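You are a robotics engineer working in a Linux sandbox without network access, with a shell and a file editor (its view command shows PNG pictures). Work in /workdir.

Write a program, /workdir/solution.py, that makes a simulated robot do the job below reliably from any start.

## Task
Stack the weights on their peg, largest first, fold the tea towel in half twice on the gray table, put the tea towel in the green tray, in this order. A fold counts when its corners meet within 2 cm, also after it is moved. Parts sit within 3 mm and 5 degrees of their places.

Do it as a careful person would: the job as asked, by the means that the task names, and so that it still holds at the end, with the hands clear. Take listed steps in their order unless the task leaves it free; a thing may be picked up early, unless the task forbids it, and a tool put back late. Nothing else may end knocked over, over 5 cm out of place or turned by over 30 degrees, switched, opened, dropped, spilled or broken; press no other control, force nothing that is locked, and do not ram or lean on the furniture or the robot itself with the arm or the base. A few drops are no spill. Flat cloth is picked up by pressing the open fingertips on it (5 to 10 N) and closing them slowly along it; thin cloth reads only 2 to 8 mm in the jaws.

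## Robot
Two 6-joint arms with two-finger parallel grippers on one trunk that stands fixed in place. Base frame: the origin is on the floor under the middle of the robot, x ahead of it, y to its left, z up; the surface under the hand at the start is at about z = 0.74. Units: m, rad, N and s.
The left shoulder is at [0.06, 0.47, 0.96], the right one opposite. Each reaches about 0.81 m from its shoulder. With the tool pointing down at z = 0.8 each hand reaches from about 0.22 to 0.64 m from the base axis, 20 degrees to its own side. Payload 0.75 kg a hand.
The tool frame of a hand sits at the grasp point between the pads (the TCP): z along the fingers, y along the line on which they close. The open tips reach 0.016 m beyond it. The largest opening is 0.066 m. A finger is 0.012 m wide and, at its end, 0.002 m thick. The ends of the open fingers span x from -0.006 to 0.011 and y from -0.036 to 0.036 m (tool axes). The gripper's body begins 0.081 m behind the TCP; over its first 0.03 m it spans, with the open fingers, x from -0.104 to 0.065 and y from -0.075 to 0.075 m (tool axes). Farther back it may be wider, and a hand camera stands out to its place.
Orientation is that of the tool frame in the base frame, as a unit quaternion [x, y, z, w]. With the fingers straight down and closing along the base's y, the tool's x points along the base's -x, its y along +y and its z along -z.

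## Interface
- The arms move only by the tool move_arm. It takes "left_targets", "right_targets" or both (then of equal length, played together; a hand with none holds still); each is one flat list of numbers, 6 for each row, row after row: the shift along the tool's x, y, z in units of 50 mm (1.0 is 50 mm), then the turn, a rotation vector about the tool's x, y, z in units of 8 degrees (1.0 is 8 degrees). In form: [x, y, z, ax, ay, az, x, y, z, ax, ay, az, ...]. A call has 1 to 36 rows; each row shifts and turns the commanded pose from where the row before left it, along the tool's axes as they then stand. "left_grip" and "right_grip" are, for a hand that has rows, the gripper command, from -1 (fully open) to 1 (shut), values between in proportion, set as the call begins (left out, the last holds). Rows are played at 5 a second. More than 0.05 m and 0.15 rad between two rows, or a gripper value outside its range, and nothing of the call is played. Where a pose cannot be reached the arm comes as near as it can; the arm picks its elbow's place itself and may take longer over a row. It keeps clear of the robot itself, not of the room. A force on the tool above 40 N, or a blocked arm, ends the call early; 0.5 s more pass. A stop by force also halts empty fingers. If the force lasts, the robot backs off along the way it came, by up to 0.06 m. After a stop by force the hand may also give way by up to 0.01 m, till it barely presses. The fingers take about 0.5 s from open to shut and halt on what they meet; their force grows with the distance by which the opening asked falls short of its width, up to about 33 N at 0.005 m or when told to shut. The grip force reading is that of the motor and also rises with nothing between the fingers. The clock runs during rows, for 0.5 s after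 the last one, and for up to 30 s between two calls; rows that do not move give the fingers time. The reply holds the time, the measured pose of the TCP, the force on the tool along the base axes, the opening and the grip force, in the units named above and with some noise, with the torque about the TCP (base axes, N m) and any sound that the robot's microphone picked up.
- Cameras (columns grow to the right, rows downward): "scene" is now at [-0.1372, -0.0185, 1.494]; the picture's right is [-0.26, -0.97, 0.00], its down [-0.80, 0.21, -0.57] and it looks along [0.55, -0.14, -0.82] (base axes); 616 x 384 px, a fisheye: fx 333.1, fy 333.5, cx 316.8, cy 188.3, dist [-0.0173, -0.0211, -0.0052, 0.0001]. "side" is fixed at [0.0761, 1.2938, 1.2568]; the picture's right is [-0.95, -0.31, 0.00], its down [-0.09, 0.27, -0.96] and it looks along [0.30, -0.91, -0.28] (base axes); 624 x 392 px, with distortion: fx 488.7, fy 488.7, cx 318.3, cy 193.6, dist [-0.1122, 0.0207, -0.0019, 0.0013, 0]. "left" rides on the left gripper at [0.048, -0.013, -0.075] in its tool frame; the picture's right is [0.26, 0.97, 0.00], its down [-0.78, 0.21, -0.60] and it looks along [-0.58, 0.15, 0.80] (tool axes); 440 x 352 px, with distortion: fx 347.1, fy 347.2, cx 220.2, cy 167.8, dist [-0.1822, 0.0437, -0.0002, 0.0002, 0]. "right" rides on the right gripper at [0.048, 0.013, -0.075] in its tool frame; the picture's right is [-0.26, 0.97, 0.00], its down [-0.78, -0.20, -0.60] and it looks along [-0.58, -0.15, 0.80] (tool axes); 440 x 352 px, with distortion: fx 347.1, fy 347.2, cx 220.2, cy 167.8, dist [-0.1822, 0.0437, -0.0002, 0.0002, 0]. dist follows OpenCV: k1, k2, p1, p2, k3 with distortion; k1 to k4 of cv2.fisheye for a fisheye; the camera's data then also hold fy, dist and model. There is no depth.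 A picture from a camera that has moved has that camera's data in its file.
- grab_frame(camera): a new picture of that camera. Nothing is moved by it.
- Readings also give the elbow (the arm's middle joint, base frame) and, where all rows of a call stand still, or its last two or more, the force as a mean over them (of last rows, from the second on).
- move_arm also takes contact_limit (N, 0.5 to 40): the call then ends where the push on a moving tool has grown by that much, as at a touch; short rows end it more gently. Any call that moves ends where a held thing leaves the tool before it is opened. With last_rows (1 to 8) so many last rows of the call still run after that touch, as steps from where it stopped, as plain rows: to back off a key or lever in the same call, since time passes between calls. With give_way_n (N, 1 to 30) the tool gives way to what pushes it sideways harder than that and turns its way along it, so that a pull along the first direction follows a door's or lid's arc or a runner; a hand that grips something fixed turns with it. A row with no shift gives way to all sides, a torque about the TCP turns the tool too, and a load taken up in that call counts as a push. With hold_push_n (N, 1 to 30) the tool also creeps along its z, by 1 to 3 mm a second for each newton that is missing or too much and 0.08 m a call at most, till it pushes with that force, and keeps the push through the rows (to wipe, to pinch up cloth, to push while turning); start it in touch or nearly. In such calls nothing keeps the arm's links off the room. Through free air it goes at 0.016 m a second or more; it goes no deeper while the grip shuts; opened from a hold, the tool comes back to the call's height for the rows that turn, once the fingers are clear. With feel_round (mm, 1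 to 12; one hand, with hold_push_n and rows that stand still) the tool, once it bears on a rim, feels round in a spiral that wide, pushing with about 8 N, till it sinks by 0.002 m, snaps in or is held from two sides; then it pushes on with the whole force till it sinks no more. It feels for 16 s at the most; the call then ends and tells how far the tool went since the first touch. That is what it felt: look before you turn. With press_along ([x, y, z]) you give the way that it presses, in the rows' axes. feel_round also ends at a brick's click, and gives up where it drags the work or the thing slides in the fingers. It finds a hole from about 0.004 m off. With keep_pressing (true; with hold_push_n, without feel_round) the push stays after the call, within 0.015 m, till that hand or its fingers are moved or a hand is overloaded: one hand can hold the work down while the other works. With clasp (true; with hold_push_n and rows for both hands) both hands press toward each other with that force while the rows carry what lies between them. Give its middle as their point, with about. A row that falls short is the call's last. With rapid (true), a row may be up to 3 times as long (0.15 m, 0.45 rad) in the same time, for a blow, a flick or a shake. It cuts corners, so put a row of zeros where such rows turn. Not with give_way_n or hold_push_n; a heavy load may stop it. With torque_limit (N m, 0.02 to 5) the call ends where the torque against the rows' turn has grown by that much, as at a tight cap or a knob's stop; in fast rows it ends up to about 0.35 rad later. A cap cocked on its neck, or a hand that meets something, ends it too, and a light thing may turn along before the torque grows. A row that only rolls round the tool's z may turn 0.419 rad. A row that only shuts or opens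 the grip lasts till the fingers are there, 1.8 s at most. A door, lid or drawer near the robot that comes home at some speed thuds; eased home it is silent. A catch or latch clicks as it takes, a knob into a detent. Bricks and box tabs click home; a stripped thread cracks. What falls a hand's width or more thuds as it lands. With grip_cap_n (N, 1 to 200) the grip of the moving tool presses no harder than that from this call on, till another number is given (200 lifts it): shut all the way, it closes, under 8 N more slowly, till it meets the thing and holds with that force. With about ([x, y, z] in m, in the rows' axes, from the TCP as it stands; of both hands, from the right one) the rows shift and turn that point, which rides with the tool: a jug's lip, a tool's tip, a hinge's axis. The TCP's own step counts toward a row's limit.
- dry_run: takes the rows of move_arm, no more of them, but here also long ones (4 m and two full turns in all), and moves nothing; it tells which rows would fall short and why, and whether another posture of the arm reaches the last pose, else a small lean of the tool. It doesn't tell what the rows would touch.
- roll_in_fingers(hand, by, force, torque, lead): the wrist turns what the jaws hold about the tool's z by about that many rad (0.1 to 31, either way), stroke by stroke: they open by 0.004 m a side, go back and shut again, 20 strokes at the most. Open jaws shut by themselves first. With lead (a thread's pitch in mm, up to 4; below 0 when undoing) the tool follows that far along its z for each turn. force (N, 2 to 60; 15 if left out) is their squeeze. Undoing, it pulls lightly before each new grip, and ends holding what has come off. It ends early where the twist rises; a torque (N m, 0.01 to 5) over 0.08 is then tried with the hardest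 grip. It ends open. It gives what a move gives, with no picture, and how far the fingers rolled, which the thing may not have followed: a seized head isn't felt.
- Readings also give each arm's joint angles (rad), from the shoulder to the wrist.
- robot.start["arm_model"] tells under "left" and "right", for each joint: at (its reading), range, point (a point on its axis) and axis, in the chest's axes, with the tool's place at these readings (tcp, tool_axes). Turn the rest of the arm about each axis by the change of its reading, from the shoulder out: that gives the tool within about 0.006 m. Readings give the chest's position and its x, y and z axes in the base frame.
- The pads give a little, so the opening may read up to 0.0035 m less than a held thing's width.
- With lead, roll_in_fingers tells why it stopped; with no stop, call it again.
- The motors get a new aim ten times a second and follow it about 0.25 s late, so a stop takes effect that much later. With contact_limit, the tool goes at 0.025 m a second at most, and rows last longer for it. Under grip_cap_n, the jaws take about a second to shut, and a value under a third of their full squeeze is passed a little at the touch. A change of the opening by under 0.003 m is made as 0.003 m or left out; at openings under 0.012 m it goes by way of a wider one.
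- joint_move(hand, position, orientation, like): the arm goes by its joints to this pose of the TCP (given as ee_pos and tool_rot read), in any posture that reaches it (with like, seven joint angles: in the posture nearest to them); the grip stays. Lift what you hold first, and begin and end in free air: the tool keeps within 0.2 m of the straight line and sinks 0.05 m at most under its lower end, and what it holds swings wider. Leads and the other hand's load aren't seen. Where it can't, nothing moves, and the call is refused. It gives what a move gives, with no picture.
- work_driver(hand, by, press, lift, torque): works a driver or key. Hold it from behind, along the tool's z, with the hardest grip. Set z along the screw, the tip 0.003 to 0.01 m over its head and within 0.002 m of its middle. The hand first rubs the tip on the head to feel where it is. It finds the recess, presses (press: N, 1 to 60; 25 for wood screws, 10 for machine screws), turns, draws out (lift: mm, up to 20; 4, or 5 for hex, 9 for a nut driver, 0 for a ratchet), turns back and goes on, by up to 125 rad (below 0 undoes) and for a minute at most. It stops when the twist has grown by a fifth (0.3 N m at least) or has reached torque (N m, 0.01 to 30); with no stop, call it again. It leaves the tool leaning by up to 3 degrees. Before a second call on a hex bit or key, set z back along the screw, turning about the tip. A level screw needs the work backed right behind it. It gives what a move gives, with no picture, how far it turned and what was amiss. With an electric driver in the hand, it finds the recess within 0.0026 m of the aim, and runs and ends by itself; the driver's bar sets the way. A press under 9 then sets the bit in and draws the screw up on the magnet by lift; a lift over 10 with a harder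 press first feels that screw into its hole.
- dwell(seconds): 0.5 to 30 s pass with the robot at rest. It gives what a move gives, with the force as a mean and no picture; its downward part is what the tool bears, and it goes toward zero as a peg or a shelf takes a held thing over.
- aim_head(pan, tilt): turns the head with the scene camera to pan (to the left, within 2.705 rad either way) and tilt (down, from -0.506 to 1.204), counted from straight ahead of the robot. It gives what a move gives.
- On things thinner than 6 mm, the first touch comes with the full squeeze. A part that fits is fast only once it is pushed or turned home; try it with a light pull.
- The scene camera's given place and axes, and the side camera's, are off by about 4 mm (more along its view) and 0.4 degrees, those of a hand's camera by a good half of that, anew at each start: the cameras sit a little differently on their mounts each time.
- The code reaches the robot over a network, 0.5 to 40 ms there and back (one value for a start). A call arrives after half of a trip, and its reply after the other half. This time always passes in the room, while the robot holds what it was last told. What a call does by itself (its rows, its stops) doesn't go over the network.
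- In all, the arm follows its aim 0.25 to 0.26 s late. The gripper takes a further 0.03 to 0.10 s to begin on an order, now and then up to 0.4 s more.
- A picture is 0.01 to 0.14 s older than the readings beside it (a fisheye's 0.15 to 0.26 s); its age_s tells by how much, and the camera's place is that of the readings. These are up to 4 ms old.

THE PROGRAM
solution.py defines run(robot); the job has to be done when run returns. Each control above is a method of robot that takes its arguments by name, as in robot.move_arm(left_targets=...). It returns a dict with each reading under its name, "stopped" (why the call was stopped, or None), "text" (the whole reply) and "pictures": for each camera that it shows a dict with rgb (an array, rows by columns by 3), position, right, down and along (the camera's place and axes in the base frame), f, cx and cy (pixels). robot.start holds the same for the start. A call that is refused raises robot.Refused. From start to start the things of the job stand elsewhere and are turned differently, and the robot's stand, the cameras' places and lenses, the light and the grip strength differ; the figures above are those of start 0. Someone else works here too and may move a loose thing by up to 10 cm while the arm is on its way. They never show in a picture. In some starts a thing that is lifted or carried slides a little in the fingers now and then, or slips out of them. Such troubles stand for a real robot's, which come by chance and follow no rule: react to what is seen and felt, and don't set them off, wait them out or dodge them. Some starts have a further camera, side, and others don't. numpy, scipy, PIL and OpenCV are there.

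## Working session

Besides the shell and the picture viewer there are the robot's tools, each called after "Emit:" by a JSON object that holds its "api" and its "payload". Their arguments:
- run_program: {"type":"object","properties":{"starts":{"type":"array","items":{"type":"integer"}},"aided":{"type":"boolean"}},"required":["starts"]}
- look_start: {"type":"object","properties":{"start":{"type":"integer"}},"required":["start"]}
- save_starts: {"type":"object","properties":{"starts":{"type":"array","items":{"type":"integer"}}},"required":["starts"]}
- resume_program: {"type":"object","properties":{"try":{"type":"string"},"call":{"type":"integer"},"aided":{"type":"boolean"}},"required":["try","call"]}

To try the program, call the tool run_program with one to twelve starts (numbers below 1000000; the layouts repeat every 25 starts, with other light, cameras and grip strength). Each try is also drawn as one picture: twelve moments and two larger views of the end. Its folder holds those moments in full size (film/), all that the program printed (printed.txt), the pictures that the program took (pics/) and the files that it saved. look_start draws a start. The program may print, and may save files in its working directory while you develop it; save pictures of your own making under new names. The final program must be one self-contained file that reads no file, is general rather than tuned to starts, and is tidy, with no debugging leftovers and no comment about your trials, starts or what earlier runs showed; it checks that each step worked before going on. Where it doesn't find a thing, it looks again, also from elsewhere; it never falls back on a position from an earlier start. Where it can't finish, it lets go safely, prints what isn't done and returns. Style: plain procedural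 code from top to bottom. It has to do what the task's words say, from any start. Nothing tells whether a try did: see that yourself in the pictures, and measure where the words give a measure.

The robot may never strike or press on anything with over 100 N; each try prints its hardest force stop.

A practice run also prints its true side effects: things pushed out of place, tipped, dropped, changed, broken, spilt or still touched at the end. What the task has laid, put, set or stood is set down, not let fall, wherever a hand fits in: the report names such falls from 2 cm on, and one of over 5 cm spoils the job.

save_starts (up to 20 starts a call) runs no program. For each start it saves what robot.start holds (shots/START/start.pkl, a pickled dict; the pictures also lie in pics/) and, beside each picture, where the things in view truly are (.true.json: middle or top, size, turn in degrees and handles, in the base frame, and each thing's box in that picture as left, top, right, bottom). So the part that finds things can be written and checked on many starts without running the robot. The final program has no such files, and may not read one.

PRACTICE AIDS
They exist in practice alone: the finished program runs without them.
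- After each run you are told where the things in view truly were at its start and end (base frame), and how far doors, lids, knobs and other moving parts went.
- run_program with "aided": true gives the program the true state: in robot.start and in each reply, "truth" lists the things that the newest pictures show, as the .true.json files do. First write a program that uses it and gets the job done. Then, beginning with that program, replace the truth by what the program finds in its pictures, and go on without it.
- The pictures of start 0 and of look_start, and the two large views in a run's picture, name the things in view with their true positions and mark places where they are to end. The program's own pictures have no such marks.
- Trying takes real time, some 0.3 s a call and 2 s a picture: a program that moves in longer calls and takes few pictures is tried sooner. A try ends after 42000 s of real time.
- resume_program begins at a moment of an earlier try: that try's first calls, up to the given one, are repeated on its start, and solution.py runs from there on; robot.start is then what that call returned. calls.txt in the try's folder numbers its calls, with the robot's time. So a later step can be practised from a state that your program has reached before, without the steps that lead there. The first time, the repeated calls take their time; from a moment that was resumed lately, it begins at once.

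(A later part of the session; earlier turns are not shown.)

View /workdir/view/a.png

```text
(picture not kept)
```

```bash
cd /workdir; ls -la . src exp dev; cat src/10_head.py src/20_geom.py src/30_motion.py
```

```text
.:
total 104
drwxr-xr-x  10 agent agent  4096 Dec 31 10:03 .
drwxr-xr-x  22 root  root   4096 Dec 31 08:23 ..
drwxr-xr-x   2 agent agent  4096 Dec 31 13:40 dev
drwxr-xr-x   2 agent agent  4096 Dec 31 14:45 exp
drwxr-xr-x   2 agent agent  4096 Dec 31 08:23 pics
drwxr-xr-x 123 agent agent  4096 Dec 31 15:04 runs
drwxr-xr-x  42 agent agent  4096 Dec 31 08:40 shots
-rw-r--r--   1 agent agent 53242 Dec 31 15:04 solution.py
drwxr-xr-x   2 agent agent  4096 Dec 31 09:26 src
drwxr-xr-x   3 agent agent  4096 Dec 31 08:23 start0
drwxr-xr-x   2 agent agent  4096 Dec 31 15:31 view

dev:
total 108
drwxr-xr-x  2 agent agent  4096 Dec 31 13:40 .
drwxr-xr-x 10 agent agent  4096 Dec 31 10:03 ..
-rw-r--r--  1 agent agent   547 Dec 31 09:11 build.py
-rw-r--r--  1 agent agent  4302 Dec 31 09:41 cal007.pkl
-rw-r--r--  1 agent agent  1774 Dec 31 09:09 cfit.py
-rw-r--r--  1 agent agent  1316 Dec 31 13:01 cross007.pkl
-rw-r--r--  1 agent agent  1832 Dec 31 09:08 geo.py
-rw-r--r--  1 agent agent  1311 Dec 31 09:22 hooks.py
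-rw-r--r--  1 agent agent   357 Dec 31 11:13 layouts.py
-rw-r--r--  1 agent agent 26956 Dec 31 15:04 lib.py
-rw-r--r--  1 agent agent   794 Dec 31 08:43 mont.py
-rw-r--r--  1 agent agent  1290 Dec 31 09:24 rep.py
-rwxr-xr-x  1 agent agent   221 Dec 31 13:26 res.sh
-rw-r--r--  1 agent agent  1004 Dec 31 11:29 show.py
-rw-r--r--  1 agent agent  1231 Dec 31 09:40 t_cal.py
-rw-r--r--  1 agent agent  1264 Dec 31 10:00 t_k.py
-rw-r--r--  1 agent agent   886 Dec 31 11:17 t_lay.py
-rw-r--r--  1 agent agent  1383 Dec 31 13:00 t_towel.py
-rw-r--r--  1 agent agent  1272 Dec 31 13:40 tags.py
-rw-r--r--  1 agent agent  1997 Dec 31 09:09 truepose.py

exp:
total 120
drwxr-xr-x  2 agent agent 4096 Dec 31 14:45 .
drwxr-xr-x 10 agent agent 4096 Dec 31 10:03 ..
-rw-r--r--  1 agent agent 1773 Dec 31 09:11 cal1.py
-rw-r--r--  1 agent agent  894 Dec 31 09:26 cal2.py
-rw-r--r--  1 agent agent 2060 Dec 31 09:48 cloth1.py
-rw-r--r--  1 agent agent 3415 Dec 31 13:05 cloth10.py
-rw-r--r--  1 agent agent 3413 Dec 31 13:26 cloth11.py
-rw-r--r--  1 agent agent  639 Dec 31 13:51 cloth12.py
-rw-r--r--  1 agent agent  551 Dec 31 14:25 cloth13.py
-rw-r--r--  1 agent agent  510 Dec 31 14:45 cloth14.py
-rw-r--r--  1 agent agent 1727 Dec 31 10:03 cloth2.py
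-rw-r--r--  1 agent agent 1807 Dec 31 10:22 cloth3.py
-rw-r--r--  1 agent agent 1806 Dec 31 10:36 cloth4.py
-rw-r--r--  1 agent agent 2611 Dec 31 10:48 cloth5.py
-rw-r--r--  1 agent agent 2371 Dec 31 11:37 cloth6.py
-rw-r--r--  1 agent agent 4205 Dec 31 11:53 cloth7.py
-rw-r--r--  1 agent agent 2414 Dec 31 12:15 cloth8.py
-rw-r--r--  1 agent agent 3432 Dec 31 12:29 cloth9.py
-rw-r--r--  1 agent agent 6051 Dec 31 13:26 com2.py
-rw-r--r--  1 agent agent 3971 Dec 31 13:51 com3.py
-rw-r--r--  1 agent agent 3798 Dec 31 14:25 com4.py
-rw-r--r--  1 agent agent 5168 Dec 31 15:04 com5.py
-rw-r--r--  1 agent agent 6678 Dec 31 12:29 common.py
-rw-r--r--  1 agent agent  688 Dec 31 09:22 hyst.py
-rw-r--r--  1 agent agent 5487 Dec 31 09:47 known.py

src:
total 44
drwxr-xr-x  2 agent agent 4096 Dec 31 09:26 .
drwxr-xr-x 10 agent agent 4096 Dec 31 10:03 ..
-rw-r--r--  1 agent agent  507 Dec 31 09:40 10_head.py
-rw-r--r--  1 agent agent 7175 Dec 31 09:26 20_geom.py
-rw-r--r--  1 agent agent 6162 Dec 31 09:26 30_motion.py
-rw-r--r--  1 agent agent 3099 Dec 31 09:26 35_scene.py
-rw-r--r--  1 agent agent 9981 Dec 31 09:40 40_calib.py
"""Stack the ring weights on their peg, fold the tea towel twice and lay it in the green tray."""
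import cv2
import numpy as np
from scipy.linalg import block_diag
from scipy.optimize import least_squares
from scipy.spatial.transform import Rotation

UP = np.array([0.0, 0.0, 1.0])
TABLE_Z = 0.74
OPENING = 0.066
TIP = 0.016
FINGER_CORNER = np.array([0.009, 0.033, TIP])
JOINTS = [0, 1, 3, 4, 5, 6]
REACH = 0.585
TRAY_HEIGHT = 0.03


class Trouble(Exception):
    """A step of the job could not be done."""
# ---------------------------------------------------------------- geometry

def unit(v):
    v = np.asarray(v, float)
    return v / (np.linalg.norm(v, axis=-1, keepdims=True) + 1e-12)


def turn(vector):
    return cv2.Rodrigues(np.asarray(vector, float))[0]


def turn_vector(matrix):
    return Rotation.from_matrix(matrix).as_rotvec()


def frame(position, rotation=np.eye(3)):
    pose = np.eye(4)
    pose[:3, :3], pose[:3, 3] = rotation, position
    return pose


def carry(pose, points):
    return np.asarray(points) @ pose[:3, :3].T + pose[:3, 3]


def shifted(pose, by):
    return frame(pose[:3, 3] + by, pose[:3, :3])


def between(a, b, part):
    swing = turn(part * turn_vector(b[:3, :3] @ a[:3, :3].T))
    return frame(a[:3, 3] + part * (b[:3, 3] - a[:3, 3]), swing @ a[:3, :3])


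def heading(angle):
    return np.array([np.cos(angle), np.sin(angle), 0.0])


def bearing(vector):
    return np.arctan2(vector[1], vector[0])


def attitude(yaw, lean=0.0, toward=None):
    """Tool axes with the hand camera facing `yaw` and the fingers leaning from straight down `toward` a bearing."""
    pivot = np.cross(heading(yaw if toward is None else toward), UP)
    return turn(lean * pivot) @ turn(yaw * UP) @ np.diag([-1.0, 1.0, -1.0])


# ---------------------------------------------------------------- cameras

def reported_pose(picture):
    axes = np.array([picture["right"], picture["down"], picture["along"]]).T
    return frame(picture["position"], Rotation.from_matrix(axes).as_matrix())


def project(picture, points, pose=None):
    """Pixels of base-frame points; what the lens cannot see lands far outside the picture."""
    pose = picture["pose"] if pose is None else pose
    local = (np.asarray(points) - pose[:3, 3]) @ pose[:3, :3]
    depth = np.maximum(local[..., 2], 1e-4)
    x, y, k = local[..., 0] / depth, local[..., 1] / depth, picture["dist"]
    r2 = x * x + y * y + 1e-12
    if picture["model"] == "fisheye":
        t = np.arctan(np.sqrt(r2))
        gain = t * np.polyval([k[3], k[2], k[1], k[0], 1.0], t * t) / np.sqrt(r2)
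        u, v = x * gain, y * gain
    else:
        x, y, r2 = np.clip(x, -3, 3), np.clip(y, -3, 3), np.minimum(r2, 2.0)
        gain = 1 + r2 * (k[0] + r2 * (k[1] + r2 * k[4]))
        u = x * gain + 2 * k[2] * x * y + k[3] * (r2 + 2 * x * x)
        v = y * gain + k[2] * (r2 + 2 * y * y) + 2 * k[3] * x * y
    return np.stack([u * picture["f"] + picture["cx"], v * picture["fy"] + picture["cy"]], -1)


def rays(picture, pixels, pose=None):
    pose = picture["pose"] if pose is None else pose
    lens = np.array([[picture["f"], 0, picture["cx"]], [0, picture["fy"], picture["cy"]], [0, 0, 1.0]])
    pixels, k = np.asarray(pixels, float).reshape(-1, 1, 2), np.asarray(picture["dist"], float)
    if picture["model"] == "fisheye":
        flat = cv2.fisheye.undistortPoints(pixels, lens, k)
    else:
        flat = cv2.undistortPointsIter(pixels, lens, k, None, None, (cv2.TERM_CRITERIA_COUNT, 20, 0))
    return unit(np.c_[flat.reshape(-1, 2), np.ones(len(flat))]) @ pose[:3, :3].T


def on_level(picture, pixels, z, pose=None):
    """Where the rays of these pixels meet the level plane at height z."""
    pose = picture["pose"] if pose is None else pose
    way = rays(picture, pixels, pose)
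    return pose[:3, 3] + way * ((z - pose[2, 3]) / np.minimum(way[:, 2], -1e-3))[:, None]


def sample(image, pixels, outside=0):
    pixels = np.asarray(pixels, np.float32)
    return cv2.remap(image, pixels[..., 0], pixels[..., 1], cv2.INTER_LINEAR, borderValue=(outside,) * 4)


# ---------------------------------------------------------------- arm kinematics

def make_arm(robot, hand):
    start, model = robot.start, robot.start["arm_model"][hand]
    chest = frame(start["chest position"], Rotation.from_matrix(np.array(start["chest axes"]).T).as_matrix())
    tool = chest @ frame(model["tcp"], Rotation.from_matrix(np.array(model["tool_axes"]).T).as_matrix())
    at = np.array(model["at"])[JOINTS]
    arm = dict(hand=hand, at=at, q=at.copy(), range=np.array(model["range"])[JOINTS], tool=tool,
               axes=unit(np.array(model["axis"])[JOINTS]) @ chest[:3, :3].T,
               points=carry(chest, np.array(model["point"])[JOINTS]),
               given_mount=np.linalg.inv(tool) @ reported_pose(start["pictures"][hand]),
               errors=np.zeros(14), way=np.zeros(6), trim=np.zeros(6), aim=tool)
    arm["range"][2, 0] = 0.3
    arm["shoulder"], arm["wrist"] = arm["points"][1], np.linalg.norm(tool[:3, 3] - arm["points"][4])
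    take_reading(arm, start)
    return arm


def forward(arm, q):
    """Tool pose and Jacobian at these joint angles."""
    rotation, shift, axes, points = np.eye(3), np.zeros(3), [], []
    for axis, point, angle in zip(arm["axes"], arm["points"], q - arm["at"]):
        axes.append(rotation @ axis)
        points.append(rotation @ point + shift)
        rotation = rotation @ turn(axis * angle)
        shift = points[-1] - rotation @ point
    pose = frame(shift, rotation) @ arm["tool"]
    return pose, np.vstack([np.cross(axes, pose[:3, 3] - points).T, np.transpose(axes)])


def inverse(arm, pose, q):
    """Joint angles near q that bring the tool to the pose, or as near as they can."""
    for _ in range(25):
        now, jacobian = forward(arm, q)
        miss = np.r_[pose[:3, 3] - now[:3, 3], turn_vector(pose[:3, :3] @ now[:3, :3].T)]
        if np.abs(miss).max() < 2e-5:
            break
        step = np.linalg.solve(jacobian.T @ jacobian + 1e-6 * np.eye(6), jacobian.T @ miss)
        q = np.clip(q + step * min(1.0, 0.4 / np.abs(step).max()), *arm["range"].T)
    return q


def joint_errors(q, errors):
    """True minus read joint angles: fixed offsets, and the sag of shoulder and elbow as the arm reaches out."""
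    forearm = np.sin(q[1] + q[2])
    return errors[:6] + np.array([0, errors[12] * (np.sin(q[1]) + forearm - 1.3), errors[13] * (forearm - 1), 0, 0, 0])


def true_pose(arm, q, errors=None):
    return forward(arm, q + joint_errors(q, arm["errors"] if errors is None else errors))[0]


def camera_mount(arm, errors):
    given = arm["given_mount"]
    return frame(given[:3, 3] + errors[6:9], turn(errors[9:12]) @ given[:3, :3])


def take_reading(arm, reply):
    hand = arm["hand"]
    arm["read"] = frame(reply[hand + "_ee_pos"], Rotation.from_quat(reply[hand + "_tool_rot"]).as_matrix())
    arm["q"] = inverse(arm, arm["read"], np.array(reply[hand + "_joint angles"])[JOINTS])
    arm["pose"] = true_pose(arm, arm["q"])
    arm["width"], arm["force"] = reply[hand + "_width"], np.array(reply[hand + "_ft_force"])


def overreach(arm, pose):
    """How far the wrist would be beyond its comfortable range; negative within it."""
    out = pose[:3, 3] - arm["wrist"] * pose[:3, 2] - arm["shoulder"]
    return np.linalg.norm(out) + 0.3 * max(0.0, -out[2] - 0.02) - REACH


def drawn_in(arm, pose, margin=0.01):
    """The pose, shifted toward the shoulder as far as reaching it needs."""
    for _ in range(3):
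        inward = -heading(bearing(pose[:3, 3] - arm["wrist"] * pose[:3, 2] - arm["shoulder"]))
        pose = shifted(pose, max(0.0, overreach(arm, pose) + margin) * inward)
    return pose
# ---------------------------------------------------------------- motion

def play(robot, plans, widths=None, **options):
    """Play equally long lists of aims, given as (arm, aims). Returns why the motion was stopped, or None."""
    for first in range(0, len(plans[0][1]), 36):
        call = dict(options)
        for k, (arm, aims) in enumerate(plans):
            rows = []
            for aim in aims[first:first + 36]:
                step = np.linalg.inv(arm["aim"]) @ aim
                shift, swing = step[:3, 3], turn_vector(step[:3, :3])
                part = min(1.0, 0.049 / (np.linalg.norm(shift) + 1e-9), 0.145 / (np.linalg.norm(swing) + 1e-9))
                rows += [*(part * shift / 0.05), *(part * swing / np.radians(8))]
                arm["aim"] = arm["aim"] @ frame(part * shift, turn(part * swing))
            call[arm["hand"] + "_targets"] = [round(float(v), 6) for v in rows]
            if widths is not None:
                call[arm["hand"] + "_grip"] = float(np.clip(1 - 2 * widths[k] / OPENING, -1, 1))
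        reply = robot.move_arm(**call)
        stopped = reply["stopped"] or next((key for key in reply if "out of reach" in key), None)
        for arm, _ in plans:
            take_reading(arm, reply)
            if stopped or "hold_push_n" in options:
                arm["aim"], arm["way"] = arm["read"], np.zeros(6)
        if stopped:
            return stopped
    return None


def joint_lag(q, way):
    """How far friction and gravity keep each joint from its aim, for joints that last turned this way."""
    out = np.sin(q[1] + 0.2) + np.sin(q[1] + q[2]) - 1.1
    return np.array([0.0025, 0.015 + 0.006 * out, 0.008, 0.003, 0.003, 0.003]) * way - [0, 0.003 + 0.02 * out, 0, 0, 0, 0]


def lead_aims(arm, poses):
    """Aims that take the true tool along these poses: each joint is led by as much as it lags."""
    q, aims = arm["q"], []
    for pose in poses:
        goal = inverse(arm, pose, q + joint_errors(q, arm["errors"])) - joint_errors(q, arm["errors"])
        arm["way"] = np.clip(arm["way"] + (goal - q) / 0.002, -1, 1)
        aims.append(forward(arm, np.clip(goal + joint_lag(goal, arm["way"]) + arm["trim"], *arm["range"].T))[0])
        q = goal
    return aims


def learn_trim(arm):
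    """After a move through free air, note the part of the lag that joint_lag does not explain."""
    lag = inverse(arm, arm["aim"], arm["q"]) - arm["q"]
    arm["trim"] += 0.7 * (np.clip(lag - joint_lag(arm["q"], arm["way"]), -0.06, 0.06) - arm["trim"])


def travel(robot, routes, speed=0.2, rest=1, widths=None, free=True, **options):
    """Move arms together through equally many waypoints, given as (arm, poses), easing in and out."""
    paths = [[arm["pose"]] + list(poses) for arm, poses in routes]
    legs = [max(max(np.linalg.norm(path[i + 1][:3, 3] - path[i][:3, 3]) / speed,
                    np.linalg.norm(turn_vector(path[i + 1][:3, :3] @ path[i][:3, :3].T)) / min(0.6, 6 * speed))
                for path in paths) for i in range(len(paths[0]) - 1)]
    marks = np.r_[0, np.cumsum(np.maximum(legs, 1e-6))]
    count = int(np.ceil(marks[-1] * 5)) + 1
    pace = np.minimum(1.0, 0.5 * np.minimum(np.arange(count) + 1, count - np.arange(count)))
    places = np.interp(np.cumsum(pace) / pace.sum() * marks[-1], marks, np.arange(len(marks)))
    plans = []
    for (arm, _), path in zip(routes, paths):
        index = np.minimum(places.astype(int), len(legs) - 1)
        aims = lead_aims(arm, [drawn_in(arm, between(path[i], path[i + 1], at - i), -0.008) for i, at in zip(index, places)])
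        plans.append((arm, aims + aims[-1:] * rest))
    stopped = play(robot, plans, widths, **options)
    if free and not stopped:
        for arm, _ in routes:
            learn_trim(arm)
    return stopped


def settle(robot, goals, within=0.001, tries=4):
    """Nudge hands, given as (arm, pose), till their readings show them at the pose."""
    steer = [0, 1, 4]
    for _ in range(tries):
        plans = []
        for arm, pose in goals:
            miss = pose[:3, 3] - arm["pose"][:3, 3]
            if np.linalg.norm(miss * [1, 1, 0.7]) < within:
                continue
            levers = forward(arm, arm["q"])[1][:3, steer]
            step = np.zeros(6)
            step[steer] = np.clip(np.linalg.solve(levers, miss), -0.04, 0.04)
            step[steer] *= np.abs(step[steer]) * np.linalg.norm(levers, axis=0) > 0.5 * within
            way = np.where(step == 0, arm["way"], np.clip(arm["way"] + 1.5 * np.sign(step), -1, 1))
            step += joint_lag(arm["q"], way) - joint_lag(arm["q"], arm["way"])
            arm["way"] = way
            plans.append((arm, [forward(arm, inverse(arm, arm["aim"], arm["q"]) + step)[0]] * 2))
        if not plans:
            return None
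        stopped = play(robot, plans)
        if stopped:
            return stopped
    return None


def go(robot, arm, *poses, width=None, **options):
    return travel(robot, [(arm, poses)], widths=None if width is None else [width], **options)


def set_jaws(robot, arms, width, rows=3, **options):
    return play(robot, [(arm, [arm["aim"]] * rows) for arm in arms], [width] * len(arms), **options)


def hand_picture(robot, arm):
    picture = dict(robot.grab_frame(camera=arm["hand"])["pictures"][arm["hand"]])
    picture["q"] = inverse(arm, reported_pose(picture) @ np.linalg.inv(arm["given_mount"]), arm["q"])
    picture["tool"] = true_pose(arm, picture["q"])
    picture["pose"] = picture["tool"] @ camera_mount(arm, arm["errors"])
    picture["hand"], picture["width"] = arm["hand"], arm["width"]
    return picture


def scene_picture(robot):
    picture = dict(robot.grab_frame(camera="scene")["pictures"]["scene"])
    picture["pose"] = reported_pose(picture)
    return picture


def park(robot, arms):
    """Lift the hands and take them out of the head camera's view of the table."""
    routes = []
    for arm in arms:
        lifted = shifted(arm["pose"], max(0.0, TABLE_Z + 0.17 - arm["pose"][2, 3]) * UP)
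        routes.append((arm, [lifted, frame([0.27, 1.4 * arm["shoulder"][1], TABLE_Z + 0.27], attitude(0.0))]))
    travel(robot, routes, widths=[OPENING] * len(arms))
```

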